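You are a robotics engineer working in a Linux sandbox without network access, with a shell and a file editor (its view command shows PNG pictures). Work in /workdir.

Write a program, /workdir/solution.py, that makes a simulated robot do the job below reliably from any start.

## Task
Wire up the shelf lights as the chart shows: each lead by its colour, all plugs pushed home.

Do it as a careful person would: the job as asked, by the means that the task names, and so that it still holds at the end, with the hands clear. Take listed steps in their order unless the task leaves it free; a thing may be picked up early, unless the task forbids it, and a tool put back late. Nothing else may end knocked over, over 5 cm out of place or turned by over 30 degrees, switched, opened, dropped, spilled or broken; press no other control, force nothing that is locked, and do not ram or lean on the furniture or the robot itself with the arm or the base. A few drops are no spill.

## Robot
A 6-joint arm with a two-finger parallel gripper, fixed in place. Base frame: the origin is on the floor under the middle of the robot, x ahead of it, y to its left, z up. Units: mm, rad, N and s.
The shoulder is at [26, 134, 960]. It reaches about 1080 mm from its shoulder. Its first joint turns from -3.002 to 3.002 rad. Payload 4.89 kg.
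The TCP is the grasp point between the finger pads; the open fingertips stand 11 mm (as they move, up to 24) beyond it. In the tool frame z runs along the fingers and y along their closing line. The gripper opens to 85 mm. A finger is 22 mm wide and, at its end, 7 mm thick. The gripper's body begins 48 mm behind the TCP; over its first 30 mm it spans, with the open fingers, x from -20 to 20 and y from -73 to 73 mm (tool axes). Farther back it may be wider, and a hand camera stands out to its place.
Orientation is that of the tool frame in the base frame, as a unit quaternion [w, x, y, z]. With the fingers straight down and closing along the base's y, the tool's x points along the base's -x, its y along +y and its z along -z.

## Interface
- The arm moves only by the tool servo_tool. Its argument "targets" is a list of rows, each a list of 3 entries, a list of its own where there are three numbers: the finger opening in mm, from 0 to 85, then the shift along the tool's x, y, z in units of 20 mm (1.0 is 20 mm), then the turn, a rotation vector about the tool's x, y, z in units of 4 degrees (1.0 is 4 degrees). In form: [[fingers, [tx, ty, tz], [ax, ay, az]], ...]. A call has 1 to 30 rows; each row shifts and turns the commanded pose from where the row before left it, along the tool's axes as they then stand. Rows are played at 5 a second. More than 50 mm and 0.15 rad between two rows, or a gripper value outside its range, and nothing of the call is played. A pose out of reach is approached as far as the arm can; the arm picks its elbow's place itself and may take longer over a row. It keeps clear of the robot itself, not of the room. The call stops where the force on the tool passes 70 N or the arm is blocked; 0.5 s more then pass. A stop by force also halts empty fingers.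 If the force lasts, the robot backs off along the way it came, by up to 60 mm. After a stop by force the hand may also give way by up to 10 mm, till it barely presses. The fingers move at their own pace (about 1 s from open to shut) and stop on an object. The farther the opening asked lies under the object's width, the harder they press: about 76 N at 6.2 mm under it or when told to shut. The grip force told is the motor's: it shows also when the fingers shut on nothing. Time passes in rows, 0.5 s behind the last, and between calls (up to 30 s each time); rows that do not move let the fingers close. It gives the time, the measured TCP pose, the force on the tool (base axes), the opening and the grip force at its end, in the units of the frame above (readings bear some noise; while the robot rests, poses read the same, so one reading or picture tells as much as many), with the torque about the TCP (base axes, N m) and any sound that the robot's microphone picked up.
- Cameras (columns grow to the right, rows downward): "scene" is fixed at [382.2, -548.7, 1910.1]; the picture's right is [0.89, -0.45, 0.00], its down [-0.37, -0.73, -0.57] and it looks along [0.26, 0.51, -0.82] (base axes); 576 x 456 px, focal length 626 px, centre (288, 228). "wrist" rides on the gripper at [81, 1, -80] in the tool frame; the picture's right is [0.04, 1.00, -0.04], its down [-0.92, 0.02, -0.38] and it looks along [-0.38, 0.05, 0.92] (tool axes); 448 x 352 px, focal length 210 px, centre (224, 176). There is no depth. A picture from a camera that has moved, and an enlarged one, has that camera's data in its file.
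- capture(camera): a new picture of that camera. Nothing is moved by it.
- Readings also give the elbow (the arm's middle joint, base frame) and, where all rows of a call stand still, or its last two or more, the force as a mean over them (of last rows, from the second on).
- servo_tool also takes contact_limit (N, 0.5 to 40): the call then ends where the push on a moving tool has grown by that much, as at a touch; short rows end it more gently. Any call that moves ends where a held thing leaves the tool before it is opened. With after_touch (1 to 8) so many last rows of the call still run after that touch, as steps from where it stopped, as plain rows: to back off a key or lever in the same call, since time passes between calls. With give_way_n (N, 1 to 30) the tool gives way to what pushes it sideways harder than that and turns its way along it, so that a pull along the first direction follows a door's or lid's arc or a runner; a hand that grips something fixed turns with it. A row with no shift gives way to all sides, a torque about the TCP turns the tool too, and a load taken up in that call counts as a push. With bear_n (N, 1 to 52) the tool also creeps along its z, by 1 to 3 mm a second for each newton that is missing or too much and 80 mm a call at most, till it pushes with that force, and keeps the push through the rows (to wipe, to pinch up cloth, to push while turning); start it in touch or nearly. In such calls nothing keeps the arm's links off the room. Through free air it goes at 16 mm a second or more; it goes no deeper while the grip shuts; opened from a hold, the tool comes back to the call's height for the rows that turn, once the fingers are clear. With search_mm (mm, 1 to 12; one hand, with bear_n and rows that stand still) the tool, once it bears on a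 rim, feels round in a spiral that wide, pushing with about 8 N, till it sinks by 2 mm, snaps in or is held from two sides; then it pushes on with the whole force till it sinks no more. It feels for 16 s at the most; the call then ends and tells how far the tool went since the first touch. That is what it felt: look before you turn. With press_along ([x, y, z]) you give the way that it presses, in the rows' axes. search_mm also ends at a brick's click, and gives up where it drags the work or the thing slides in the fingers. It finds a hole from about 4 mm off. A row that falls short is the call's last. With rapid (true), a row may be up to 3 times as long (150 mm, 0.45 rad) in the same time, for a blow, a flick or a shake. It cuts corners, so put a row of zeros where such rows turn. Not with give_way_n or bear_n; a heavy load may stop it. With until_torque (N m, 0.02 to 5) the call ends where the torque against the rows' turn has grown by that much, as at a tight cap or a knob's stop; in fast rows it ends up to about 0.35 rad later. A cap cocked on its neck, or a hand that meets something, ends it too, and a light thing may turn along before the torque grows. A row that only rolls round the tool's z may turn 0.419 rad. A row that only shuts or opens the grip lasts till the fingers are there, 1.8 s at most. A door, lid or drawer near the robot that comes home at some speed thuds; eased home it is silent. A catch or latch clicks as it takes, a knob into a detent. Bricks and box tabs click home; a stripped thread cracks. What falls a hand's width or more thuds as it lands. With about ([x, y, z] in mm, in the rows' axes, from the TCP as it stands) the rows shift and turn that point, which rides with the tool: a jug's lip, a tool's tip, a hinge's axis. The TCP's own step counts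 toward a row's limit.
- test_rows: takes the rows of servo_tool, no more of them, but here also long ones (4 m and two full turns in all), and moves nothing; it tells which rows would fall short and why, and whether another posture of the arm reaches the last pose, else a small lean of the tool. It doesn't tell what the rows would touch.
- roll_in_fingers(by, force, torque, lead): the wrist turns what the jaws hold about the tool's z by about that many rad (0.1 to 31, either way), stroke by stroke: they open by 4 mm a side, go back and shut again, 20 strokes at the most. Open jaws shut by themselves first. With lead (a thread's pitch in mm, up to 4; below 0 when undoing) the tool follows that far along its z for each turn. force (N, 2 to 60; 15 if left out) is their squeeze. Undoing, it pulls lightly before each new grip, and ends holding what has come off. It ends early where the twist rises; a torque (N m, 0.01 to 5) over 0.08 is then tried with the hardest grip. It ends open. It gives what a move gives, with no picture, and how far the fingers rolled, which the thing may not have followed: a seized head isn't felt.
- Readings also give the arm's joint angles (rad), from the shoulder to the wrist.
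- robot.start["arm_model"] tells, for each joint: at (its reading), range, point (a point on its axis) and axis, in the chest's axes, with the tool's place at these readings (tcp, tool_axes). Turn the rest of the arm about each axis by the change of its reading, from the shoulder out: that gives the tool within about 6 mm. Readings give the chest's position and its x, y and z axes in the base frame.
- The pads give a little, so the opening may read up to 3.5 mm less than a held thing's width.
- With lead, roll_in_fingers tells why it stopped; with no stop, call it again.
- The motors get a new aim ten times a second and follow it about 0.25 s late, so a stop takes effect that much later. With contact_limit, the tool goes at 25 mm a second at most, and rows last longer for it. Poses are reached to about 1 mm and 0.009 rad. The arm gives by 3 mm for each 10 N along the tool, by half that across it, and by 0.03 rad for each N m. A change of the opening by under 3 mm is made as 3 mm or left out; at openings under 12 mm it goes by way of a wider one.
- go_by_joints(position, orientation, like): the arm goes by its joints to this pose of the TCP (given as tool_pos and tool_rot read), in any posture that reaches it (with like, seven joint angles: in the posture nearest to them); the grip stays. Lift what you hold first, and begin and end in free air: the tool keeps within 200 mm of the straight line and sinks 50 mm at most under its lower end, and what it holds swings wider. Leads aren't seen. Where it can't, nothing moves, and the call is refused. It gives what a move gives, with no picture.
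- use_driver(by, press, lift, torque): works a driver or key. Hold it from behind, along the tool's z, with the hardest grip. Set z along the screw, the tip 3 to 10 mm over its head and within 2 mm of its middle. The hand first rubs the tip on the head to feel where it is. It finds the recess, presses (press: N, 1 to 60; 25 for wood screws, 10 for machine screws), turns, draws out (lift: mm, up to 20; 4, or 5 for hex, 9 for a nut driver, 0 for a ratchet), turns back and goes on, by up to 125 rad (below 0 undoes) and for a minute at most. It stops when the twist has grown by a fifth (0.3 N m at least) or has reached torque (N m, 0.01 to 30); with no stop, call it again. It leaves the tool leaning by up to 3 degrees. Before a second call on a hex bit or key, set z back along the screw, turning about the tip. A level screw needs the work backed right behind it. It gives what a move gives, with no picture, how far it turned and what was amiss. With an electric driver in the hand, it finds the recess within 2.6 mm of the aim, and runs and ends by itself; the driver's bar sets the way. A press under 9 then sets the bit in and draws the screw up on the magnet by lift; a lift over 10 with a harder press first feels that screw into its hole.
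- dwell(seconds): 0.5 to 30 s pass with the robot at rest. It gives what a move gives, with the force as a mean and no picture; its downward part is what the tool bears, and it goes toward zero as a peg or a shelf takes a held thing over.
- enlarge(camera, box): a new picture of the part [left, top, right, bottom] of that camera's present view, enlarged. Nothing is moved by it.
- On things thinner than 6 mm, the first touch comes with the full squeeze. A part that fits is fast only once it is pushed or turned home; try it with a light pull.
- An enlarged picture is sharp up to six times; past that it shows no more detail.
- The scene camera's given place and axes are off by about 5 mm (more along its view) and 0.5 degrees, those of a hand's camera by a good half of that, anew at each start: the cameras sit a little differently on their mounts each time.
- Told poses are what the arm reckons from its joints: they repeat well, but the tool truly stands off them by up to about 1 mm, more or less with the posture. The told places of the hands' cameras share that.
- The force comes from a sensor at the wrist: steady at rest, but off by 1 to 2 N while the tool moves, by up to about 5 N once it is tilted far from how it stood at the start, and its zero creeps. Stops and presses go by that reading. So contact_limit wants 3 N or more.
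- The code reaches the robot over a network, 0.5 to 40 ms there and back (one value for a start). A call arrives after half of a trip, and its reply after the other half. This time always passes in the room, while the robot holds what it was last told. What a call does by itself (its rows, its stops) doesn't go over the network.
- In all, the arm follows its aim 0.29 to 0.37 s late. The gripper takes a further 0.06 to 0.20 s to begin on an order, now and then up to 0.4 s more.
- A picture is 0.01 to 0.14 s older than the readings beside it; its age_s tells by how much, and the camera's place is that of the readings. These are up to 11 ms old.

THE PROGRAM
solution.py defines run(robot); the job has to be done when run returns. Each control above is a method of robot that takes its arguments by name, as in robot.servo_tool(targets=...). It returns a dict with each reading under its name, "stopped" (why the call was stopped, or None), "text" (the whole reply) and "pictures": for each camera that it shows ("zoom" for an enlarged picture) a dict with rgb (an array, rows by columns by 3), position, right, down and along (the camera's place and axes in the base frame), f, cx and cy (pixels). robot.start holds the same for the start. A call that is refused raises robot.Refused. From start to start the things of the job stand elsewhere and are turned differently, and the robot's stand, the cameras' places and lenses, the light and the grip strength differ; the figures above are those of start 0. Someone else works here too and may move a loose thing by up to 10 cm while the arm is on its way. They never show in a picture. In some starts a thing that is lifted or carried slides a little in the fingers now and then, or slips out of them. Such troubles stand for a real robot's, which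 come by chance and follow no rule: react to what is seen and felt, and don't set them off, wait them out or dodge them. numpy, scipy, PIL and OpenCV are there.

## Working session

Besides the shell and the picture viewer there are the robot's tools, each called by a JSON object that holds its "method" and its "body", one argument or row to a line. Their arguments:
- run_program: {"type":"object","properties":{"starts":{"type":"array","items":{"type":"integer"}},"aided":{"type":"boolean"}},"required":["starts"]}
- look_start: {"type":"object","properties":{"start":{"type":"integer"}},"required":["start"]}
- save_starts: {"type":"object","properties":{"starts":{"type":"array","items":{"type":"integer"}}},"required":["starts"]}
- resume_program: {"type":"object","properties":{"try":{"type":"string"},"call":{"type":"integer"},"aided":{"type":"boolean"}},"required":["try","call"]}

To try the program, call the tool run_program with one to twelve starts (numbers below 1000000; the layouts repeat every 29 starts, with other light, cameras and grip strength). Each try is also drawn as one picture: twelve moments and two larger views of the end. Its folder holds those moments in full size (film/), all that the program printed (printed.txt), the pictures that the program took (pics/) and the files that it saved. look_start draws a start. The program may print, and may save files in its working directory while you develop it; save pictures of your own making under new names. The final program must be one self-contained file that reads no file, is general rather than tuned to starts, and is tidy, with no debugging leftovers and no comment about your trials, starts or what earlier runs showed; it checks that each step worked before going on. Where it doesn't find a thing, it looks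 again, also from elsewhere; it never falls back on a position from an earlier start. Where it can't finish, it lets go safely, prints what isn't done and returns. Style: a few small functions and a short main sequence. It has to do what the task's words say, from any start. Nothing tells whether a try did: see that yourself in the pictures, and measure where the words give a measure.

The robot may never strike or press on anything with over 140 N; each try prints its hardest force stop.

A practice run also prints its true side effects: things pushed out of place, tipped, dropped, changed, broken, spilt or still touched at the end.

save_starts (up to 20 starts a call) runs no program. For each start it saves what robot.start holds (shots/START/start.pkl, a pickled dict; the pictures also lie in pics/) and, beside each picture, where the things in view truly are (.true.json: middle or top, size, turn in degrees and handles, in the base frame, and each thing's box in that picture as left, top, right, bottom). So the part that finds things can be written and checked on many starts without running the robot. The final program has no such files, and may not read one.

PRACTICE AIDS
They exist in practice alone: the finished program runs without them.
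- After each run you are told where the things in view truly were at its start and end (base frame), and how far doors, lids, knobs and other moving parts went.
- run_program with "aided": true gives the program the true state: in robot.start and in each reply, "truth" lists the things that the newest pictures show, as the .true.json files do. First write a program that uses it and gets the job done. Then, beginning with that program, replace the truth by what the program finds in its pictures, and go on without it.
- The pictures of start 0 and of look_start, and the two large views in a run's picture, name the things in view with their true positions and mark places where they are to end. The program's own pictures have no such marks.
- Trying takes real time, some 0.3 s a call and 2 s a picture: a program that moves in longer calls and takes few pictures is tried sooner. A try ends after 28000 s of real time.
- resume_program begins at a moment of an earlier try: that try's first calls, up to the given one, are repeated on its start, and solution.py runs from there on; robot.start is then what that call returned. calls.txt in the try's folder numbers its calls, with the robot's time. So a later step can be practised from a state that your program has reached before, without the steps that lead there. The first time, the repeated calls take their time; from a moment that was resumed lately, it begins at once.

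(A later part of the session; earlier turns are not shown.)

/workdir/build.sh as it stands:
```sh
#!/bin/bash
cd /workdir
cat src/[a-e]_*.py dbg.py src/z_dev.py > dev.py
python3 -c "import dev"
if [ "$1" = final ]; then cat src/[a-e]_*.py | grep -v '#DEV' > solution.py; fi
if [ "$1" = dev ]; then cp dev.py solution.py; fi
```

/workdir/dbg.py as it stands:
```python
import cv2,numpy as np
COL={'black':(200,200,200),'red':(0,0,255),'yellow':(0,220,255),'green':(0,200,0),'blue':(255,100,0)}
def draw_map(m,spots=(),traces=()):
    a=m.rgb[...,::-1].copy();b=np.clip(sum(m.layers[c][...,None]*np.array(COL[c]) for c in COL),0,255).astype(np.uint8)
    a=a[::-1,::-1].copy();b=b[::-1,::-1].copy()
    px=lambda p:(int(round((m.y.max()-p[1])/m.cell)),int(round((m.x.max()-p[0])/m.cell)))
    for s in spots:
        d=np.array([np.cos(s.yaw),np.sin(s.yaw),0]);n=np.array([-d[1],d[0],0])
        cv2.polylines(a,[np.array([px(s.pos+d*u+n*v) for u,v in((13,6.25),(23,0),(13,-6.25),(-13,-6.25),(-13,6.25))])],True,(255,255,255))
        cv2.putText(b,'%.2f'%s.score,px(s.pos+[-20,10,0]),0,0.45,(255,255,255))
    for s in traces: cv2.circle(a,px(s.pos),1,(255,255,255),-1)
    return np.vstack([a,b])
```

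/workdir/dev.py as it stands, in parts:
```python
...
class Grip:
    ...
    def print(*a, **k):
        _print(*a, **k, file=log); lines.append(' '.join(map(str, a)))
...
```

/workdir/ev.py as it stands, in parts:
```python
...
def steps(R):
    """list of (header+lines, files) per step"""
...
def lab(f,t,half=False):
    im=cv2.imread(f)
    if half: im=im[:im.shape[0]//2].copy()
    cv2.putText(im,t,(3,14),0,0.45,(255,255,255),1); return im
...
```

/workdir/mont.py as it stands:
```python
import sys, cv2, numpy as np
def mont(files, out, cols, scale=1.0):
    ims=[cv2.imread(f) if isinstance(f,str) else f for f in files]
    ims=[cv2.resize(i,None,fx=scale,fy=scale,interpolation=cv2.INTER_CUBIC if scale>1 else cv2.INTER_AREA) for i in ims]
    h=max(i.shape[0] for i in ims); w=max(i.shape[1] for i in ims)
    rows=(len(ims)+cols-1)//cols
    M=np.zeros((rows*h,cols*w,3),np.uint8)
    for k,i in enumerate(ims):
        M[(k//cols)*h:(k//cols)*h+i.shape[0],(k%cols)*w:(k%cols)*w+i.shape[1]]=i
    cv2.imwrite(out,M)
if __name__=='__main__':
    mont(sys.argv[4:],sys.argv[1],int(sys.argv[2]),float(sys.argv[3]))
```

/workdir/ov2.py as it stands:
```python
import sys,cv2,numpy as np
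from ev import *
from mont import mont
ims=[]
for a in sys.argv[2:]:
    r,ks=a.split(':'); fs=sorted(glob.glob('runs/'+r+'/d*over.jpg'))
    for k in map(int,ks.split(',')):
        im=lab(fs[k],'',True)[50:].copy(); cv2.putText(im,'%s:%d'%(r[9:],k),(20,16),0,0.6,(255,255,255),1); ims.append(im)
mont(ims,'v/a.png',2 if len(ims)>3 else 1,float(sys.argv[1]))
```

{"method": "run_program", "body": {
  "starts": [310016,310017,310018,310019,310020,8717,8727,8719,8725,8701,8724,8714]
}}

```text
start 310016: the program ran to its end; ended at 1436 s after 711 calls; force stops 0; side effects: none; picture: runs/055_start310016/film.png
truly, at the start (base frame, mm): black lead middle [699.0, -109.0, 738.0]; black plug middle [732.0, 14.0, 739.0], turned 176.0 degrees; black plug middle [593.0, -183.0, 740.0], turned -129.0 degrees; red lead middle [707.0, -83.0, 738.0]; red plug middle [756.0, 47.0, 739.0], turned -14.0 degrees; red plug middle [658.0, -206.0, 739.0], turned -173.0 degrees; yellow lead middle [810.0, 314.0, 736.0]; yellow plug middle [849.0, 488.0, 739.0], turned -17.0 degrees; yellow plug middle [759.0, 141.0, 739.0], turned 158.0 degrees; green lead middle [707.0, 219.0, 736.0]; green plug middle [694.0, 409.0, 739.0], turned 19.0 degrees; green plug middle [620.0, 69.0, 739.0], turned -52.0 degrees; blue lead middle [758.0, 418.0, 737.0]; blue plug middle [782.0, 608.0, 739.0], turned 33.0 degrees; blue plug middle [658.0, 233.0, 739.0], turned 179.0 degrees
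truly, at the end (base frame, mm): black lead middle [823.0, 488.0, 755.0]; black plug middle [903.0, 536.0, 767.0], turned 70.0 degrees; black plug middle [880.0, 450.0, 768.0], turned 143.0 degrees; red lead middle [784.0, 381.0, 756.0]; red plug middle [868.0, 407.0, 768.0], turned -102.0 degrees; red plug middle [845.0, 319.0, 768.0], turned -81.0 degrees; yellow lead middle [726.0, 192.0, 751.0]; yellow plug middle [833.0, 272.0, 768.0], turned -102.0 degrees; yellow plug middle [781.0, 81.0, 768.0], turned -106.0 degrees; green lead middle [710.0, 131.0, 748.0]; green plug middle [822.0, 231.0, 768.0], turned -97.0 degrees; green plug middle [757.0, -16.0, 768.0], turned 123.0 degrees; blue lead middle [693.0, 63.0, 748.0]; blue plug middle [811.0, 190.0, 768.0], turned -104.0 degrees; blue plug middle [731.0, -112.0, 768.0], turned -122.0 degrees
All ten plugs are home. failed steps 4 aside 8

start 310017: the program ran to its end; ended at 1165 s after 612 calls; force stops 0; side effects: none; picture: runs/055_start310017/film.png
truly, at the start (base frame, mm): black lead middle [749.0, -123.0, 735.0]; black plug middle [677.0, -18.0, 738.0], turned -129.0 degrees; black plug middle [736.0, -252.0, 738.0], turned -27.0 degrees; red lead middle [799.0, -138.0, 735.0]; red plug middle [769.0, -1.0, 738.0], turned 11.0 degrees; red plug middle [859.0, -260.0, 738.0], turned -146.0 degrees; yellow lead middle [791.0, 427.0, 735.0]; yellow plug middle [817.0, 598.0, 738.0], turned -2.0 degrees; yellow plug middle [824.0, 265.0, 739.0], turned -47.0 degrees; green lead middle [757.0, 284.0, 737.0]; green plug middle [734.0, 472.0, 739.0], turned -82.0 degrees; green plug middle [708.0, 94.0, 738.0], turned -14.0 degrees; blue lead middle [807.0, 317.0,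 735.0]; blue plug middle [830.0, 534.0, 738.0], turned -9.0 degrees; blue plug middle [818.0, 100.0, 738.0], turned -5.0 degrees
truly, at the end (base frame, mm): black lead middle [809.0, 489.0, 757.0]; black plug middle [889.0, 530.0, 766.0], turned 78.0 degrees; black plug middle [877.0, 440.0, 767.0], turned -92.0 degrees; red lead middle [790.0, 357.0, 758.0]; red plug middle [871.0, 398.0, 766.0], turned -83.0 degrees; red plug middle [859.0, 304.0, 766.0], turned -99.0 degrees; yellow lead middle [757.0, 158.0, 753.0]; yellow plug middle [852.0, 258.0, 766.0], turned -97.0 degrees; yellow plug middle [826.0, 62.0, 767.0], turned -73.0 degrees; green lead middle [751.0, 108.0, 748.0]; green plug middle [847.0, 217.0, 767.0], turned -98.0 degrees; green plug middle [812.0, -36.0, 766.0], turned 116.0 degrees; blue lead middle [742.0, 32.0, 748.0]; blue plug middle [841.0, 177.0, 767.0], turned 84.0 degrees; blue plug middle [799.0, -136.0, 766.0], turned 82.0 degrees; wiring chart middle [1111.0, 211.0, 859.0], turned -94.0 degrees
All ten plugs are home. failed steps 0 aside 7

start 310018: the program ran to its end; ended at 947 s after 490 calls; force stops 0; side effects: none; picture: runs/055_start310018/film.png
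truly, at the start (base frame, mm): black lead middle [529.0, 34.0, 750.0]; black plug middle [510.0, 168.0, 754.0], turned 179.0 degrees; black plug middle [584.0, -79.0, 753.0], turned 7.0 degrees; red lead middle [642.0, 206.0, 752.0]; red plug middle [557.0, 310.0, 754.0], turned 37.0 degrees; red plug middle [659.0, 75.0, 753.0], turned -12.0 degrees; yellow lead middle [537.0, 581.0, 750.0]; yellow plug middle [554.0, 760.0, 753.0], turned 163.0 degrees; yellow plug middle [543.0, 401.0, 753.0], turned 7.0 degrees; green lead middle [616.0, 276.0, 750.0]; green plug middle [621.0, 470.0, 753.0], turned -11.0 degrees; green plug middle [577.0, 96.0, 753.0], turned 135.0 degrees; blue lead middle [467.0, 542.0, 750.0]; blue plug middle [444.0, 763.0, 753.0], turned 11.0 degrees; blue plug middle [494.0, 323.0, 753.0], turned 179.0 degrees
truly, at the end (base frame, mm): black lead middle [518.0, 644.0, 772.0]; black plug middle [580.0, 713.0, 783.0], turned 91.0 degrees; black plug middle [595.0, 627.0, 783.0], turned 95.0 degrees; red lead middle [537.0, 519.0, 772.0]; red plug middle [602.0, 582.0, 783.0], turned -63.0 degrees; red plug middle [618.0, 494.0, 783.0], turned -77.0 degrees; yellow lead middle [559.0, 333.0, 767.0]; yellow plug middle [626.0, 446.0, 783.0], turned -81.0 degrees; yellow plug middle [660.0, 250.0, 783.0], turned 89.0 degrees; green lead middle [572.0, 265.0, 764.0]; green plug middle [633.0, 403.0, 783.0], turned -73.0 degrees; green plug middle [677.0, 152.0, 783.0], turned 122.0 degrees; blue lead middle [585.0, 194.0, 763.0]; blue plug middle [641.0, 360.0, 783.0], turned -78.0 degrees; blue plug middle [693.0, 53.0, 782.0], turned -135.0 degrees
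All ten plugs are home. failed steps 0 aside 2

start 310019: the program ran to its end; ended at 1051 s after 531 calls; force stops 0; side effects: none; picture: runs/055_start310019/film.png
truly, at the start (base frame, mm): black lead middle [686.0, 258.0, 735.0]; black plug middle [669.0, 396.0, 738.0], turned -177.0 degrees; black plug middle [724.0, 132.0, 738.0], turned 23.0 degrees; red lead middle [639.0, 211.0, 735.0]; red plug middle [637.0, 350.0, 738.0], turned -166.0 degrees; red plug middle [641.0, 72.0, 738.0], turned 20.0 degrees; yellow lead middle [595.0, 678.0, 734.0]; yellow plug middle [590.0, 857.0, 738.0], turned 60.0 degrees; yellow plug middle [627.0, 501.0, 738.0], turned 15.0 degrees; green lead middle [674.0, 454.0, 734.0]; green plug middle [642.0, 652.0, 738.0], turned 12.0 degrees; green plug middle [717.0, 258.0, 738.0], turned -176.0 degrees; blue lead middle [540.0, 587.0, 734.0]; blue plug middle [498.0, 785.0, 738.0], turned 44.0 degrees; blue plug middle [534.0, 379.0, 738.0], turned -147.0 degrees
truly, at the end (base frame, mm): black lead middle [580.0, 746.0, 758.0]; black plug middle [645.0, 808.0, 767.0], turned 97.0 degrees; black plug middle [657.0, 720.0, 767.0], turned -80.0 degrees; red lead middle [594.0, 622.0, 756.0]; red plug middle [663.0, 676.0, 767.0], turned 94.0 degrees; red plug middle [674.0, 586.0, 767.0], turned -81.0 degrees; yellow lead middle [609.0, 428.0, 751.0]; yellow plug middle [679.0, 538.0, 767.0], turned -85.0 degrees; yellow plug middle [705.0, 341.0, 767.0], turned -171.0 degrees; green lead middle [620.0, 361.0, 747.0]; green plug middle [718.0, 242.0, 767.0], turned 87.0 degrees; green plug middle [686.0, 496.0, 767.0], turned 98.0 degrees; blue lead middle [646.0, 309.0, 754.0]; blue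 plug middle [690.0, 454.0, 767.0], turned -89.0 degrees; blue plug middle [731.0, 144.0, 766.0], turned -132.0 degrees
All ten plugs are home. failed steps 1 aside 3

start 310020: the program ran to its end; ended at 1718 s after 864 calls; force stops 1, the hardest at 70 N; side effects: none; picture: runs/055_start310020/film.png
truly, at the start (base frame, mm): black lead middle [524.0, 32.0, 747.0]; black plug middle [513.0, 173.0, 750.0], turned 9.0 degrees; black plug middle [533.0, -109.0, 750.0], turned 9.0 degrees; red lead middle [564.0, 16.0, 747.0]; red plug middle [594.0, 142.0, 750.0], turned -31.0 degrees; red plug middle [631.0, -77.0, 750.0], turned -120.0 degrees; yellow lead middle [503.0, 505.0, 748.0]; yellow plug middle [483.0, 675.0, 750.0], turned -149.0 degrees; yellow plug middle [553.0, 336.0, 750.0], turned 6.0 degrees; green lead middle [534.0, 258.0, 747.0]; green plug middle [512.0, 456.0, 750.0], turned 9.0 degrees; green plug middle [489.0, 81.0, 750.0], turned -89.0 degrees; blue lead middle [482.0, 505.0, 747.0]; blue plug middle [462.0, 726.0, 750.0], turned 10.0 degrees; blue plug middle [506.0, 286.0, 750.0], turned 165.0 degrees
truly, at the end (base frame, mm): black lead middle [522.0, 630.0, 770.0]; black plug middle [590.0, 669.0, 779.0], turned -59.0 degrees; black plug middle [601.0, 582.0, 779.0], turned -82.0 degrees; red lead middle [540.0, 482.0, 771.0]; red plug middle [606.0, 538.0, 779.0], turned -62.0 degrees; red plug middle [617.0, 447.0, 780.0], turned 76.0 degrees; yellow lead middle [552.0, 290.0, 763.0]; yellow plug middle [623.0, 399.0, 780.0], turned -90.0 degrees; yellow plug middle [647.0, 202.0, 779.0], turned -170.0 degrees; green lead middle [562.0, 221.0, 760.0]; green plug middle [629.0, 357.0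, 779.0], turned -93.0 degrees; green plug middle [660.0, 103.0, 779.0], turned 147.0 degrees; blue lead middle [572.0, 149.0, 760.0]; blue plug middle [634.0, 314.0, 779.0], turned -91.0 degrees; blue plug middle [672.0, 4.0, 779.0], turned 163.0 degrees
All ten plugs are home. failed steps 4 aside 8

start 8717: the program ran to its end; ended at 945 s after 477 calls; force stops 0; side effects: none; picture: runs/055_start8717/film.png
truly, at the start (base frame, mm): black lead middle [475.0, 249.0, 742.0]; black plug middle [435.0, 384.0, 745.0], turned -168.0 degrees; black plug middle [513.0, 113.0, 745.0], turned 20.0 degrees; red lead middle [514.0, 344.0, 742.0]; red plug middle [522.0, 484.0, 745.0], turned 173.0 degrees; red plug middle [501.0, 204.0, 745.0], turned 0.0 degrees; yellow lead middle [417.0, 786.0, 742.0]; yellow plug middle [451.0, 948.0, 745.0], turned 155.0 degrees; yellow plug middle [487.0, 651.0, 746.0], turned 39.0 degrees; green lead middle [505.0, 498.0, 742.0]; green plug middle [511.0, 698.0, 745.0], turned 5.0 degrees; green plug middle [543.0, 307.0, 746.0], turned -126.0 degrees; blue lead middle [357.0, 646.0, 741.0]; blue plug middle [344.0, 861.0, 745.0], turned -161.0 degrees; blue plug middle [410.0, 447.0, 745.0], turned 60.0 degrees
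truly, at the end (base frame, mm): black lead middle [421.0, 825.0, 766.0]; black plug middle [485.0, 887.0, 774.0], turned 101.0 degrees; black plug middle [503.0, 800.0, 774.0], turned -75.0 degrees; red lead middle [450.0, 692.0, 766.0]; red plug middle [513.0, 757.0, 774.0], turned 63.0 degrees; red plug middle [532.0, 667.0, 774.0], turned -77.0 degrees; yellow lead middle [484.0, 499.0, 759.0]; yellow plug middle [543.0, 620.0, 774.0], turned -76.0 degrees; yellow plug middle [584.0, 426.0, 774.0], turned 106.0 degrees; green lead middle [498.0, 435.0, 758.0]; green plug middle [551.0, 579.0, 774.0], turned 105.0 degrees; green plug middle [605.0, 329.0, 774.0], turned 101.0 degrees; blue lead middle [512.0, 371.0, 755.0]; blue plug middle [560.0, 537.0, 774.0], turned -48.0 degrees; blue plug middle [625.0, 231.0, 774.0], turned 169.0 degrees
All ten plugs are home. failed steps 0 aside 2

start 8727: the program ran to its end; ended at 933 s after 482 calls; force stops 0; side effects: none; picture: runs/055_start8727/film.png
truly, at the start (base frame, mm): black lead middle [587.0, -96.0, 739.0]; black plug middle [590.0, 36.0, 742.0], turned 153.0 degrees; black plug middle [639.0, -224.0, 742.0], turned 35.0 degrees; red lead middle [748.0, -90.0, 739.0]; red plug middle [703.0, 36.0, 742.0], turned -150.0 degrees; red plug middle [718.0, -219.0, 742.0], turned -40.0 degrees; yellow lead middle [789.0, 329.0, 739.0]; yellow plug middle [717.0, 480.0, 742.0], turned -137.0 degrees; yellow plug middle [759.0, 161.0, 742.0], turned -24.0 degrees; green lead middle [675.0, 89.0, 739.0]; green plug middle [715.0, 286.0, 742.0], turned -2.0 degrees; green plug middle [634.0, -107.0, 742.0], turned 157.0 degrees; blue lead middle [682.0, 408.0, 739.0]; blue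 plug middle [728.0, 624.0, 742.0], turned -10.0 degrees; blue plug middle [616.0, 200.0, 742.0], turned 160.0 degrees
truly, at the end (base frame, mm): black lead middle [756.0, 485.0, 762.0]; black plug middle [836.0, 521.0, 771.0], turned 82.0 degrees; black plug middle [824.0, 432.0, 771.0], turned -115.0 degrees; red lead middle [739.0, 345.0, 760.0]; red plug middle [818.0, 389.0, 770.0], turned 34.0 degrees; red plug middle [808.0, 297.0, 771.0], turned -108.0 degrees; yellow lead middle [707.0, 160.0, 753.0]; yellow plug middle [802.0, 250.0, 771.0], turned -94.0 degrees; yellow plug middle [778.0, 53.0, 770.0], turned 133.0 degrees; green lead middle [700.0, 94.0, 752.0]; green plug middle [797.0, 208.0, 771.0], turned -91.0 degrees; green plug middle [765.0, -46.0, 771.0], turned -114.0 degrees; blue lead middle [692.0, 23.0, 751.0]; blue plug middle [792.0, 166.0, 771.0], turned -90.0 degrees; blue plug middle [753.0, -145.0, 771.0], turned -114.0 degrees
All ten plugs are home. failed steps 0 aside 2

start 8719: the program ran to its end; ended at 960 s after 509 calls; force stops 0; side effects: none; picture: runs/055_start8719/film.png
truly, at the start (base frame, mm): black lead middle [470.0, 46.0, 750.0]; black plug middle [473.0, 185.0, 753.0], turned -2.0 degrees; black plug middle [503.0, -81.0, 753.0], turned -155.0 degrees; red lead middle [632.0, 72.0, 750.0]; red plug middle [601.0, 205.0, 753.0], turned -145.0 degrees; red plug middle [629.0, -68.0, 753.0], turned -9.0 degrees; yellow lead middle [495.0, 518.0, 749.0]; yellow plug middle [514.0, 687.0, 753.0], turned -28.0 degrees; yellow plug middle [515.0, 346.0, 753.0], turned -7.0 degrees; green lead middle [544.0, 236.0, 749.0]; green plug middle [612.0, 410.0, 753.0], turned -39.0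 degrees; green plug middle [573.0, 44.0, 753.0], turned -163.0 degrees; blue lead middle [437.0, 629.0, 749.0]; blue plug middle [478.0, 828.0, 753.0], turned -50.0 degrees; blue plug middle [507.0, 429.0, 753.0], turned -139.0 degrees
truly, at the end (base frame, mm): black lead middle [545.0, 649.0, 773.0]; black plug middle [617.0, 704.0, 782.0], turned -60.0 degrees; black plug middle [623.0, 616.0, 782.0], turned -87.0 degrees; red lead middle [552.0, 519.0, 772.0]; red plug middle [624.0, 571.0, 782.0], turned -41.0 degrees; red plug middle [629.0, 481.0, 782.0], turned -13.0 degrees; yellow lead middle [552.0, 328.0, 766.0]; yellow plug middle [632.0, 432.0, 782.0], turned -89.0 degrees; yellow plug middle [642.0, 234.0, 782.0], turned -102.0 degrees; green lead middle [557.0, 259.0, 765.0]; green plug middle [634.0, 389.0, 782.0], turned -80.0 degrees; green plug middle [647.0, 134.0, 782.0], turned -107.0 degrees; blue lead middle [561.0, 185.0, 764.0]; blue plug middle [636.0, 346.0, 782.0], turned -90.0 degrees; blue plug middle [652.0, 34.0, 782.0], turned -110.0 degrees
All ten plugs are home. failed steps 0 aside 3

start 8725: the program ran to its end; ended at 1177 s after 605 calls; force stops 0; side effects: none; picture: runs/055_start8725/film.png
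truly, at the start (base frame, mm): black lead middle [536.0, 161.0, 752.0]; black plug middle [529.0, 300.0, 755.0], turned -170.0 degrees; black plug middle [506.0, 25.0, 755.0], turned -10.0 degrees; red lead middle [598.0, 140.0, 752.0]; red plug middle [625.0, 278.0, 755.0], turned -9.0 degrees; red plug middle [583.0, 1.0, 755.0], turned 179.0 degrees; yellow lead middle [581.0, 574.0, 752.0]; yellow plug middle [621.0, 744.0, 755.0], turned -18.0 degrees; yellow plug middle [601.0, 399.0, 755.0], turned 172.0 degrees; green lead middle [657.0, 345.0, 752.0]; green plug middle [650.0, 545.0, 755.0], turned 10.0 degrees; green plug middle [663.0, 144.0, 755.0], turned 173.0 degrees; blue lead middle [537.0, 631.0, 752.0]; blue plug middle [523.0, 851.0, 755.0], turned 2.0 degrees; blue plug middle [553.0, 411.0, 755.0], turned -175.0 degrees
truly, at the end (base frame, mm): black lead middle [608.0, 717.0, 775.0]; black plug middle [684.0, 763.0, 784.0], turned 88.0 degrees; black plug middle [683.0, 674.0, 784.0], turned -89.0 degrees; red lead middle [609.0, 582.0, 773.0]; red plug middle [683.0, 631.0, 784.0], turned -2.0 degrees; red plug middle [682.0, 538.0, 784.0], turned -97.0 degrees; yellow lead middle [598.0, 393.0, 769.0]; yellow plug middle [682.0, 490.0, 784.0], turned -88.0 degrees; yellow plug middle [681.0, 292.0, 784.0], turned 94.0 degrees; green lead middle [599.0, 321.0, 765.0]; green plug middle [682.0, 448.0, 784.0], turned -85.0 degrees; green plug middle [681.0, 192.0, 784.0], turned 100.0 degrees; blue lead middle [600.0, 249.0, 765.0]; blue plug middle [682.0, 406.0, 784.0], turned -67.0 degrees; blue plug middle [680.0, 92.0, 784.0], turned -100.0 degrees
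All ten plugs are home. failed steps 0 aside 8

start 8701: the program ran to its end; ended at 1115 s after 573 calls; force stops 0; side effects: none; picture: runs/055_start8701/film.png
truly, at the start (base frame, mm): black lead middle [672.0, -83.0, 737.0]; black plug middle [657.0, 58.0, 740.0], turned 74.0 degrees; black plug middle [693.0, -221.0, 740.0], turned 23.0 degrees; red lead middle [743.0, -7.0, 741.0]; red plug middle [799.0, 115.0, 741.0], turned -139.0 degrees; red plug middle [779.0, -96.0, 741.0], turned -5.0 degrees; yellow lead middle [693.0, 429.0, 737.0]; yellow plug middle [722.0, 598.0, 740.0], turned -22.0 degrees; yellow plug middle [735.0, 258.0, 740.0], turned 18.0 degrees; green lead middle [763.0, 69.0, 737.0]; green plug middle [785.0, 269.0, 740.0], turned 2.0 degrees; green plug middle [741.0, -131.0, 740.0], turned 0.0 degrees; blue lead middle [746.0, 346.0, 737.0]; blue plug middle [775.0, 558.0, 740.0], turned -23.0 degrees; blue plug middle [706.0, 142.0, 740.0], turned -35.0 degrees
truly, at the end (base frame, mm): black lead middle [772.0, 495.0, 759.0]; black plug middle [851.0, 533.0, 769.0], turned 84.0 degrees; black plug middle [843.0, 445.0, 769.0], turned 5.0 degrees; red lead middle [761.0, 359.0, 760.0]; red plug middle [839.0, 401.0, 769.0], turned 70.0 degrees; red plug middle [831.0, 310.0, 769.0], turned -93.0 degrees; yellow lead middle [733.0, 170.0, 755.0]; yellow plug middle [826.0, 262.0, 770.0], turned -105.0 degrees; yellow plug middle [808.0, 65.0, 769.0], turned -82.0 degrees; green lead middle [728.0, 100.0, 750.0]; green plug middle [822.0, 220.0, 770.0], turned 95.0 degrees; green plug middle [800.0, -35.0, 769.0], turned -108.0 degrees; blue lead middle [724.0, 31.0, 750.0]; blue plug middle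 [819.0, 177.0, 769.0], turned -73.0 degrees; blue plug middle [791.0, -134.0, 769.0], turned -115.0 degrees; wiring chart middle [1059.0, 118.0, 865.0], turned -88.0 degrees
All ten plugs are home. failed steps 0 aside 6

start 8724: the program ran to its end; ended at 1296 s after 647 calls; force stops 0; side effects: none; picture: runs/055_start8724/film.png
truly, at the start (base frame, mm): black lead middle [480.0, 194.0, 747.0]; black plug middle [448.0, 327.0, 750.0], turned -173.0 degrees; black plug middle [485.0, 57.0, 750.0], turned 3.0 degrees; red lead middle [558.0, 287.0, 747.0]; red plug middle [568.0, 427.0, 750.0], turned -6.0 degrees; red plug middle [558.0, 147.0, 750.0], turned 168.0 degrees; yellow lead middle [487.0, 695.0, 750.0]; yellow plug middle [451.0, 865.0, 750.0], turned 21.0 degrees; yellow plug middle [451.0, 524.0, 750.0], turned 160.0 degrees; green lead middle [494.0, 524.0, 747.0]; green plug middle [420.0, 711.0, 750.0], turned -166.0 degrees; green plug middle [584.0, 346.0, 751.0], turned -40.0 degrees; blue lead middle [494.0, 662.0, 747.0]; blue plug middle [482.0, 882.0, 750.0], turned 8.0 degrees; blue plug middle [510.0, 442.0, 750.0], turned -100.0 degrees
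truly, at the end (base frame, mm): black lead middle [444.0, 754.0, 769.0]; black plug middle [507.0, 815.0, 778.0], turned 92.0 degrees; black plug middle [524.0, 727.0, 778.0], turned 105.0 degrees; red lead middle [468.0, 622.0, 770.0]; red plug middle [532.0, 685.0, 778.0], turned -66.0 degrees; red plug middle [550.0, 593.0, 778.0], turned -80.0 degrees; yellow lead middle [496.0, 433.0, 763.0]; yellow plug middle [559.0, 547.0, 778.0], turned -84.0 degrees; yellow plug middle [597.0, 353.0, 778.0], turned 158.0 degrees; green lead middle [511.0, 366.0, 760.0]; green plug middle [567.0, 506.0, 778.0], turned -77.0 degrees; green plug middle [616.0, 255.0, 778.0], turned 128.0 degrees; blue lead middle [526.0, 298.0, 759.0]; blue plug middle [575.0, 466.0, 778.0], turned -74.0 degrees; blue plug middle [635.0, 157.0, 778.0], turned -152.0 degrees; wiring chart middle [843.0, 549.0, 879.0], turned -71.0 degrees
All ten plugs are home. failed steps 1 aside 7

start 8714: the program ran to its end; ended at 1250 s after 640 calls; force stops 0; side effects: none; picture: runs/055_start8714/film.png
truly, at the start (base frame, mm): black lead middle [585.0, 24.0, 753.0]; black plug middle [510.0, 141.0, 756.0], turned -150.0 degrees; black plug middle [636.0, -106.0, 756.0], turned 26.0 degrees; red lead middle [641.0, 92.0, 753.0]; red plug middle [631.0, 232.0, 756.0], turned 172.0 degrees; red plug middle [670.0, -45.0, 756.0], turned 4.0 degrees; yellow lead middle [594.0, 490.0, 752.0]; yellow plug middle [556.0, 667.0, 756.0], turned -168.0 degrees; yellow plug middle [613.0, 314.0, 756.0], turned -14.0 degrees; green lead middle [562.0, 387.0, 752.0]; green plug middle [547.0, 584.0, 756.0], turned -163.0 degrees; green plug middle [574.0, 199.0, 756.0],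 turned 16.0 degrees; blue lead middle [530.0, 482.0, 753.0]; blue plug middle [476.0, 697.0, 756.0], turned 19.0 degrees; blue plug middle [590.0, 268.0, 756.0], turned -106.0 degrees
truly, at the end (base frame, mm): black lead middle [520.0, 617.0, 778.0]; black plug middle [588.0, 675.0, 785.0], turned 178.0 degrees; black plug middle [602.0, 589.0, 785.0], turned -81.0 degrees; red lead middle [562.0, 464.0, 780.0]; red plug middle [609.0, 543.0, 785.0], turned 92.0 degrees; red plug middle [623.0, 456.0, 785.0], turned -100.0 degrees; yellow lead middle [565.0, 296.0, 772.0]; yellow plug middle [631.0, 407.0, 785.0], turned -80.0 degrees; yellow plug middle [663.0, 211.0, 785.0], turned -77.0 degrees; green lead middle [583.0, 223.0, 768.0]; green plug middle [638.0, 364.0, 786.0], turned -106.0 degrees; green plug middle [679.0, 112.0, 785.0], turned 102.0 degrees; blue lead middle [587.0, 156.0, 765.0]; blue plug middle [645.0, 320.0, 785.0], turned -71.0 degrees; blue plug middle [694.0, 14.0, 785.0], turned 158.0 degrees; wiring chart middle [900.0, 410.0, 880.0], turned -92.0 degrees
All ten plugs are home. failed steps 1 aside 7
```

```bash
cd /workdir && ./build.sh final; python3 - <<'EOF'
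import tl,glob,re
from ev import steps
from multiprocessing import Pool
Rs=sorted(glob.glob('runs/055*'))
for rows in Pool(2).map(tl.one,Rs):
    for r in rows:
        if 'HOIST' in steps('runs/'+r[0])[r[1]][0]: print(*r)
EOF
for s in 310020; do echo == $s; grep -v -E "press|seat|push snap|recheck \(|The .* lead" runs/055_start$s/log.txt | cut -c1-170; done; grep -c BACKOFF runs/055*/log.txt | tr '\n' ' '; grep -H -E "anew|again [0-9]" runs/055*/log.txt
```

```text
055_start310016 8 black [-75.0, 439.0] None [-68.0, 448.0] [-46.0, 452.0] 1 1.2
055_start310016 17 green [-169.0, 130.0] [-183.0, 497.0] [-153.0, 411.0] [-146.0, 416.0] 1 0.0
055_start310016 19 yellow [-49.0, 259.0] [-25.0, 616.0] [-153.0, 411.0] [-134.0, 459.0] 1 0.0
055_start310018 8 green [-135.0, 65.0] [-10.0, 436.0] [-152.0, 413.0] [-139.0, 424.0] 1 0.0
055_start310019 11 green [-163.0, 456.0] [-7.0, 99.0] [-152.0, 411.0] [-157.0, 420.0] 1 4.2
055_start310020 11 red [-60.0, 345.0] None [-166.0, 373.0] [-73.0, 339.0] 8 0.2
055_start310020 18 red [-53.0, 328.0] None [-166.0, 373.0] [-69.0, 325.0] 1 0.0
055_start310020 23 green [-82.0, 120.0] [-73.0, 518.0] [-152.0, 411.0] [-151.0, 414.0] 2 0.0
055_start8701 11 green [-85.0, -30.0] [-55.0, 372.0] [-94.0, 397.0] [-97.0, 320.0] 2 0.0
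055_start8714 10 green [-72.0, 180.0] [-73.0, 570.0] [-154.0, 413.0] [-130.0, 419.0] 2 0.0
055_start8717 8 green [-86.0, 117.0] [-14.0, 493.0] [-152.0, 411.0] [-143.0, 416.0] 1 0.0
055_start8724 12 green [-72.0, 105.0] [-104.0, 505.0] [-155.0, 409.0] [-125.0, 422.0] 3 0.0
055_start8725 13 green [-75.0, 101.0] [-44.0, 503.0] [-101.0, 404.0] [-103.0, 330.0] 2 0.0
055_start8727 10 yellow [-74.0, 231.0] [-108.0, 582.0] [-153.0, 410.0] [-125.0, 435.0] 1 0.0
== 310020

BA [-2.2 -0.4 -0.5  0.2 -4.3 -2.5] [3 3 4 6 4 4 4 2 3 3] 0 0.11392481351102565 [0.2 6.6 2. ]
table -0.4 edge -209.0
0 t 79.6 ('black', array([-151.,  189.,    5.]), 1.54, 0, True, 0.0)
   touch 0.1 off [0.4 0.5 0.1] force 57.6 width 12.4
   tail aim [-63. 447.   5.] 29.0 end 690.6049141282183
   [call 105 t 154 stopped in row 2: the force on the tool changed by as much as was asked; the commanded pose now lies on the ro [] F [-6.1, -2.0, 6.9] w 19.9]
1 t 189.2 ('black', array([-108.,  522.,    5.]), 4.71, 84, False, 1.4)
   touch 0.0 off [-0.1  0.5  0.1] force 57.7 width 2.9
   aside [-94. 640.  16.] 4.62  
2 t 240.2 ('black', array([-93., 519.,   5.]), 4.93, 0, True, 0.0)
   touch -0.1 off [0.2 0.4 0. ] force 57.7 width 13.7
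3 t 311.4 ('red', array([-73., 147.,   5.]), 0.86, 0, True, 0.7)
   touch 3.1 off [ 0.6 -0.3  3.1] force 57.9 width 12.4
   aside [-74. 100.  30.] 0.87  
4 t 352.1 ('red', array([-74.,  99.,   5.]), 0.8, 0, True, 0.3)
   touch 0.0 off [-0.6  0.   0.1] force 57.6 width 12.4
   tail aim [-62. 312.   5.] 28.0 end 552.6906796679184
5 t 440.1 ('red', array([-115.,  409.,    5.]), 5.04, 90, False, 2.0)
   touch 1.6 off [1.  0.4 1.7] force 57.5 width 3.1
   aside [-84. 460.  16.] 4.54  
6 t 484.1 None
7 t 496.9 ('red', array([-105.,  514.,    5.]), 4.11, 174, False, 3.6)
   recheck None
   FAILED could not be gripped
8 t 517.8 None
9 t 530.5 ('red', array([-105.,  514.,    5.]), 4.15, 174, False, 4.8)
   touch 0.1 off [-0.1  0.   0.2] force 57.6 width 1.6
   aside [-74. 550.  16.] 4.03  
10 t 578.0 ('red', array([-79., 393.,   5.]), 4.97, 0, True, 0.7)
   touch 3.8 off [1.  0.4 3.9] force 57.8 width 12.8
   aside [-64. 300.  30.] 4.99  
11 t 623.5 ('red', array([-60., 345.,   5.]), 4.97, 0, True, 0.2)
      pull 0.5 [9.9 2.1 0.2] 12.4
      pull 0.6 [21.6  1.5  0. ] 12.4
      pull 0.9 [30.9  3.2 -2.7] 12.4
   [call 351 t 640  ['heard: pop'] F [-1.8, -0.1, 0.1] w 12.4]
      pull 16.1 [-1.8  0.1  0.1] 12.4
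      pull 20.2 [ 0.4 -0.  -0.5] 12.4
   tail aim [-166.  373.    5.] 23.0 end 553.1843149602786
   HOIST
12 t 725.1 ('red', array([-73., 339.,   5.]), 4.88, 0, False, 1.7)
   touch 4.8 off [-0.3  0.4 -3.5]    [call 391 t 744 stopped in row 1: the force on the tool passed its limit at 70 N (the readings are from after the stop); the c [] F [
force 47.6 width 0.0
   FAILED could not be gripped
13 t 765.9 ('red', array([-74., 338.,   5.]), 4.81, 0, False, 2.9)
   touch 4.8 off [-1.1  0.4 -3.5] force 47.9 width 0.0
   FAILED could not be gripped
14 t 808.4 None
15 t 820.9 ('red', array([-76., 338.,   5.]), 4.77, 0, False, 4.1)
   touch 4.8 off [-0.7  0.2 -3.5] force 47.7 width 0.0
   FAILED could not be gripped
16 t 863.2 None
17 t 875.8 ('red', array([-76., 337.,   5.]), 4.76, 0, False, 5.3)
   touch -0.6 off [-0.1  0.2 -0.6] force 57.3 width 13.7
   aside [-64. 290.  30.] 4.75  
18 t 923.1 ('red', array([-53., 328.,   5.]), 5.03, 0, True, 0.0)
      pull 0.9 [10.2  2.1  0. ] 12.4
      pull 1.0 [23.4  3.5  0. ] 12.4
      pull 0.8 [30.8  2.9 -1. ] 12.4
      pull 5.7 [27.1  2.5 -0.5] 12.4
   [call 492 t 941  ['heard: pop'] F [0.0, 0.1, -0.2] w 12.4]
      pull 20.3 [ 0.   0.1 -0.2] 12.4
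   tail aim [-166.  373.    5.] 23.0 end 553.1843149602786
   HOIST
19 t 1025.7 ('red', array([-69., 325.,   5.]), 4.89, 0, True, 0.3)
   touch -0.3 off [-0.5  0.5 -0.2] force 57.9 width 12.4
20 t 1097.4 ('green', array([-128.,  122.,    5.]), 4.46, 0, False, -3.0)
   touch -0.0 off [-0.4 -0.2  0. ] force 57.7 width 12.4
   aside [-84. 120.  30.] 4.45  
21 t 1141.1 ('blue', array([-143.,  301.,    5.]), 4.71, 0, True, 0.0)
   touch 0.1 off [0.4 0.1 0.1] force 58.3 width 12.4
   tail aim [-148.  365.    5.] 38.0 end -15.407430625936911
22 t 1229.2 ('blue', array([-144.,  365.,    5.]), 1.49, 0, True, 0.0)
   touch -0.0 off [ 0.6 -0.1  0. ] force 58.1 width 12.4
23 t 1296.1 ('green', array([-82., 120.,   5.]), 4.49, 0, True, 0.0)
   touch 0.0 off [-0.3 -0.7  0. ] force 57.7 width 12.4
   tail aim [-152.  411.    5.] 37.0 end 61.527766732293614
   HOIST
24 t 1416.6 ('yellow', array([-90., 348.,   5.]), 4.88, 0, False, -3.0)
   touch 0.1 off [ 0.6 -0.1  0.1] force 57.5 width 12.4
   aside [-74. 380.  30.] 4.89  
25 t 1460.2 ('green', array([-151.,  414.,    5.]), 1.44, 0, True, 0.0)
   touch -0.1 off [ 0.8  0.9 -0.1] force 57.5 width 12.4
26 t 1524.0 ('yellow', array([-73., 379.,   5.]), 4.94, 0, True, 0.0)
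   touch -0.1 off [-0.9 -0.8 -0.1] force 58.1 width 12.4
   tail aim [-152.  411.    5.] 30.0 end 23.282705553442867
27 t 1617.5 ('yellow', array([-124.,  426.,    5.]), 0.87, 0, True, 0.0)
   touch -0.2 off [ 0.8  0.1 -0.1] force 58.0 width 12.8
All ten plugs are home.
runs/055_start310016/log.txt:4 runs/055_start310017/log.txt:1 runs/055_start310018/log.txt:1 runs/055_start310019/log.txt:2 runs/055_start310020/log.txt:0 runs/055_start8701/log.txt:3 runs/055_start8714/log.txt:2 runs/055_start8717/log.txt:0 runs/055_start8719/log.txt:2 runs/055_start8724/log.txt:1 runs/055_start8725/log.txt:3 runs/055_start8727/log.txt:2 runs/055_start310016/log.txt:The loose plug of the black lead cannot be taken; laying the lead out anew.
runs/055_start310016/log.txt:   again 0 6.5
runs/055_start310020/log.txt:The loose plug of the red lead cannot be taken; laying the lead out anew.
runs/055_start310020/log.txt:The loose plug of the red lead cannot be taken; laying the lead out anew.
```

```bash
cd /workdir && python3 - <<'EOF'
import glob,re,numpy as np,collections
from ev import *
from mont import mont
T=collections.defaultdict(list)
for R in sorted(glob.glob('runs/04[2-9]*')+glob.glob('runs/05*')):
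    if not os.path.exists(R+'/log.txt'): continue
    for k,(t,fs) in enumerate(steps(R)):
        m=re.search(r"recheck \(array\(\[.*?6.2\]\), array\(\[(.*?)\]\).*\n   touch (\S+) off \[(.*?)\](?:.*\n)??.*force (\S+) width (\S+)",t)
        if not m: continue
        a=[float(x) for x in m.group(1).split(',')]; off=[float(x) for x in m.group(3).split()]; h=float(m.group(2)); w=float(m.group(5))
        if h>2: T[(a[1],abs(a[2]),'hover' if off[2]<-2 else 'rest')].append((h,w,'STOP'*('70 N' in t)+'slip'*('slipped' in t)))
for k in sorted(T): print(k,len(T[k]),' '.join('%s/%s%s'%x for x in sorted(T[k])[-14:]))
st=steps('runs/055_start310020')
mont([lab(f,str(k),True) for k in (5,7,10,12,13,17,19) for f in st[k][1] if 'close' in f],'v/b.png',7)
EOF
python3 ov2.py 0.6 055_start310020:4,5,10,11,12,18; grep "70 N" runs/055_start310020/log.txt
```

```text
(0.0, 0.0, 'hover') 9 3.7/11.9 4.3/11.9 4.5/11.9 4.8/12.4 4.8/12.4 5.0/11.9 5.0/12.8 5.3/11.9 5.3/12.4
(0.0, 0.0, 'rest') 44 3.8/12.9 3.8/12.9 3.8/13.2 3.8/13.7 3.8/13.7 3.8/14.1 3.9/12.0 3.9/12.4 3.9/12.8 3.9/12.8 4.1/11.9 4.5/12.8 6.3/12.5 7.2/13.2
(0.0, 0.1, 'rest') 1 3.2/12.9
(0.2, 0.0, 'rest') 2 2.1/12.5 3.5/11.9
(0.4, 0.0, 'rest') 1 3.7/12.7
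(0.4, 0.1, 'hover') 1 4.4/12.8
(0.4, 0.2, 'hover') 1 4.8/0.0STOP
(0.5, 0.0, 'hover') 1 4.1/12.4
(0.5, 0.1, 'hover') 3 3.7/12.9 3.9/0.0 4.1/12.4
(0.5, 0.2, 'hover') 3 4.2/0.0 4.8/0.0 4.8/0.0
   touch 4.8 off [-0.3  0.4 -3.5]    [call 391 t 744 stopped in row 1: the force on the tool passed its limit at 70 N (the readings are from after the stop); the c [] F [2.0, 1.2, 10.9] w 0.0]
```

View /workdir/v/b.png

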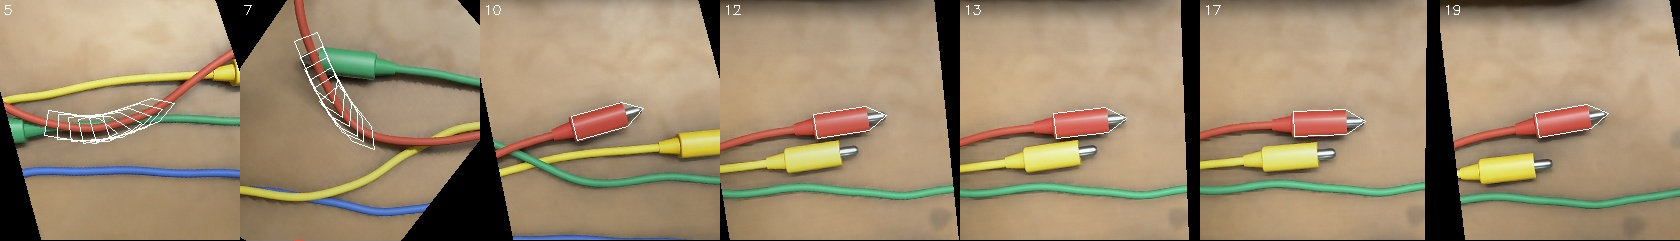

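```bash
cd /workdir && ls && cat build.sh && wc -l src/* && cat ed.py
```

```text
bk.py
bk2.py
bk3.py
bk4.py
build.sh
cl.py
cl2.py
cl3.py
dbg.py
dev.py
e1.py
ed.py
ev.py
final_v10.py
harness_2003.py
hk.py
hs.py
hx.py
hx.txt
jaw.pkl
jaw.py
land.py
lib0.py
mont.py
mp.py
om.py
om2.py
ov.py
ov2.py
pics
q1.py
q2.py
runs
shots
sm.py
solution.py
src
src_v1
src_v10
src_v2
src_v3
src_v4
src_v5
src_v6
src_v7
src_v8
src_v9
st.py
start0
t1.py
t2.py
t3.py
t4.py
t5.py
t6.py
t7.py
t8.py
tc.py
te.py
tl.py
tow.pkl
tow.py
tow2.py
tow3.py
v
x1.py
xs.py
#!/bin/bash
cd /workdir
cat src/[a-e]_*.py dbg.py src/z_dev.py > dev.py
python3 -c "import dev"
if [ "$1" = final ]; then cat src/[a-e]_*.py | grep -v '#DEV' > solution.py; fi
if [ "$1" = dev ]; then cp dev.py solution.py; fi
  152 src/a_base.py
  149 src/b_survey.py
  164 src/c_see.py
  391 src/d_plan.py
  318 src/e_act.py
   18 src/x_exp.py
   40 src/z_dev.py
 1232 total
import re
def sub(f,a,b,n=1):
    s=open(f).read(); assert s.count(a)>=1,(f,a)
    if n==1: assert s.count(a)==1,(f,a)
    open(f,'w').write(s.replace(a,b))
def func(f,name,new):
    s=open(f).read()
    i=s.index('\ndef %s('%name)+1
    m=re.search(r'\n\n\n',s[i:]); j=i+m.start()+1 if m else len(s)
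    open(f,'w').write(s[:i]+new.lstrip('\n')+s[j:] if new else s[:i]+s[j+2:])
A,B,C,D,E=['src/'+n+'.py' for n in ('a_base','b_survey','c_see','d_plan','e_act')]
def rep(a,b):
    fs=[f for f in (A,B,C,D,E) if a in open(f).read()]; assert len(fs)==1,(fs,a); sub(fs[0],a,b)
```

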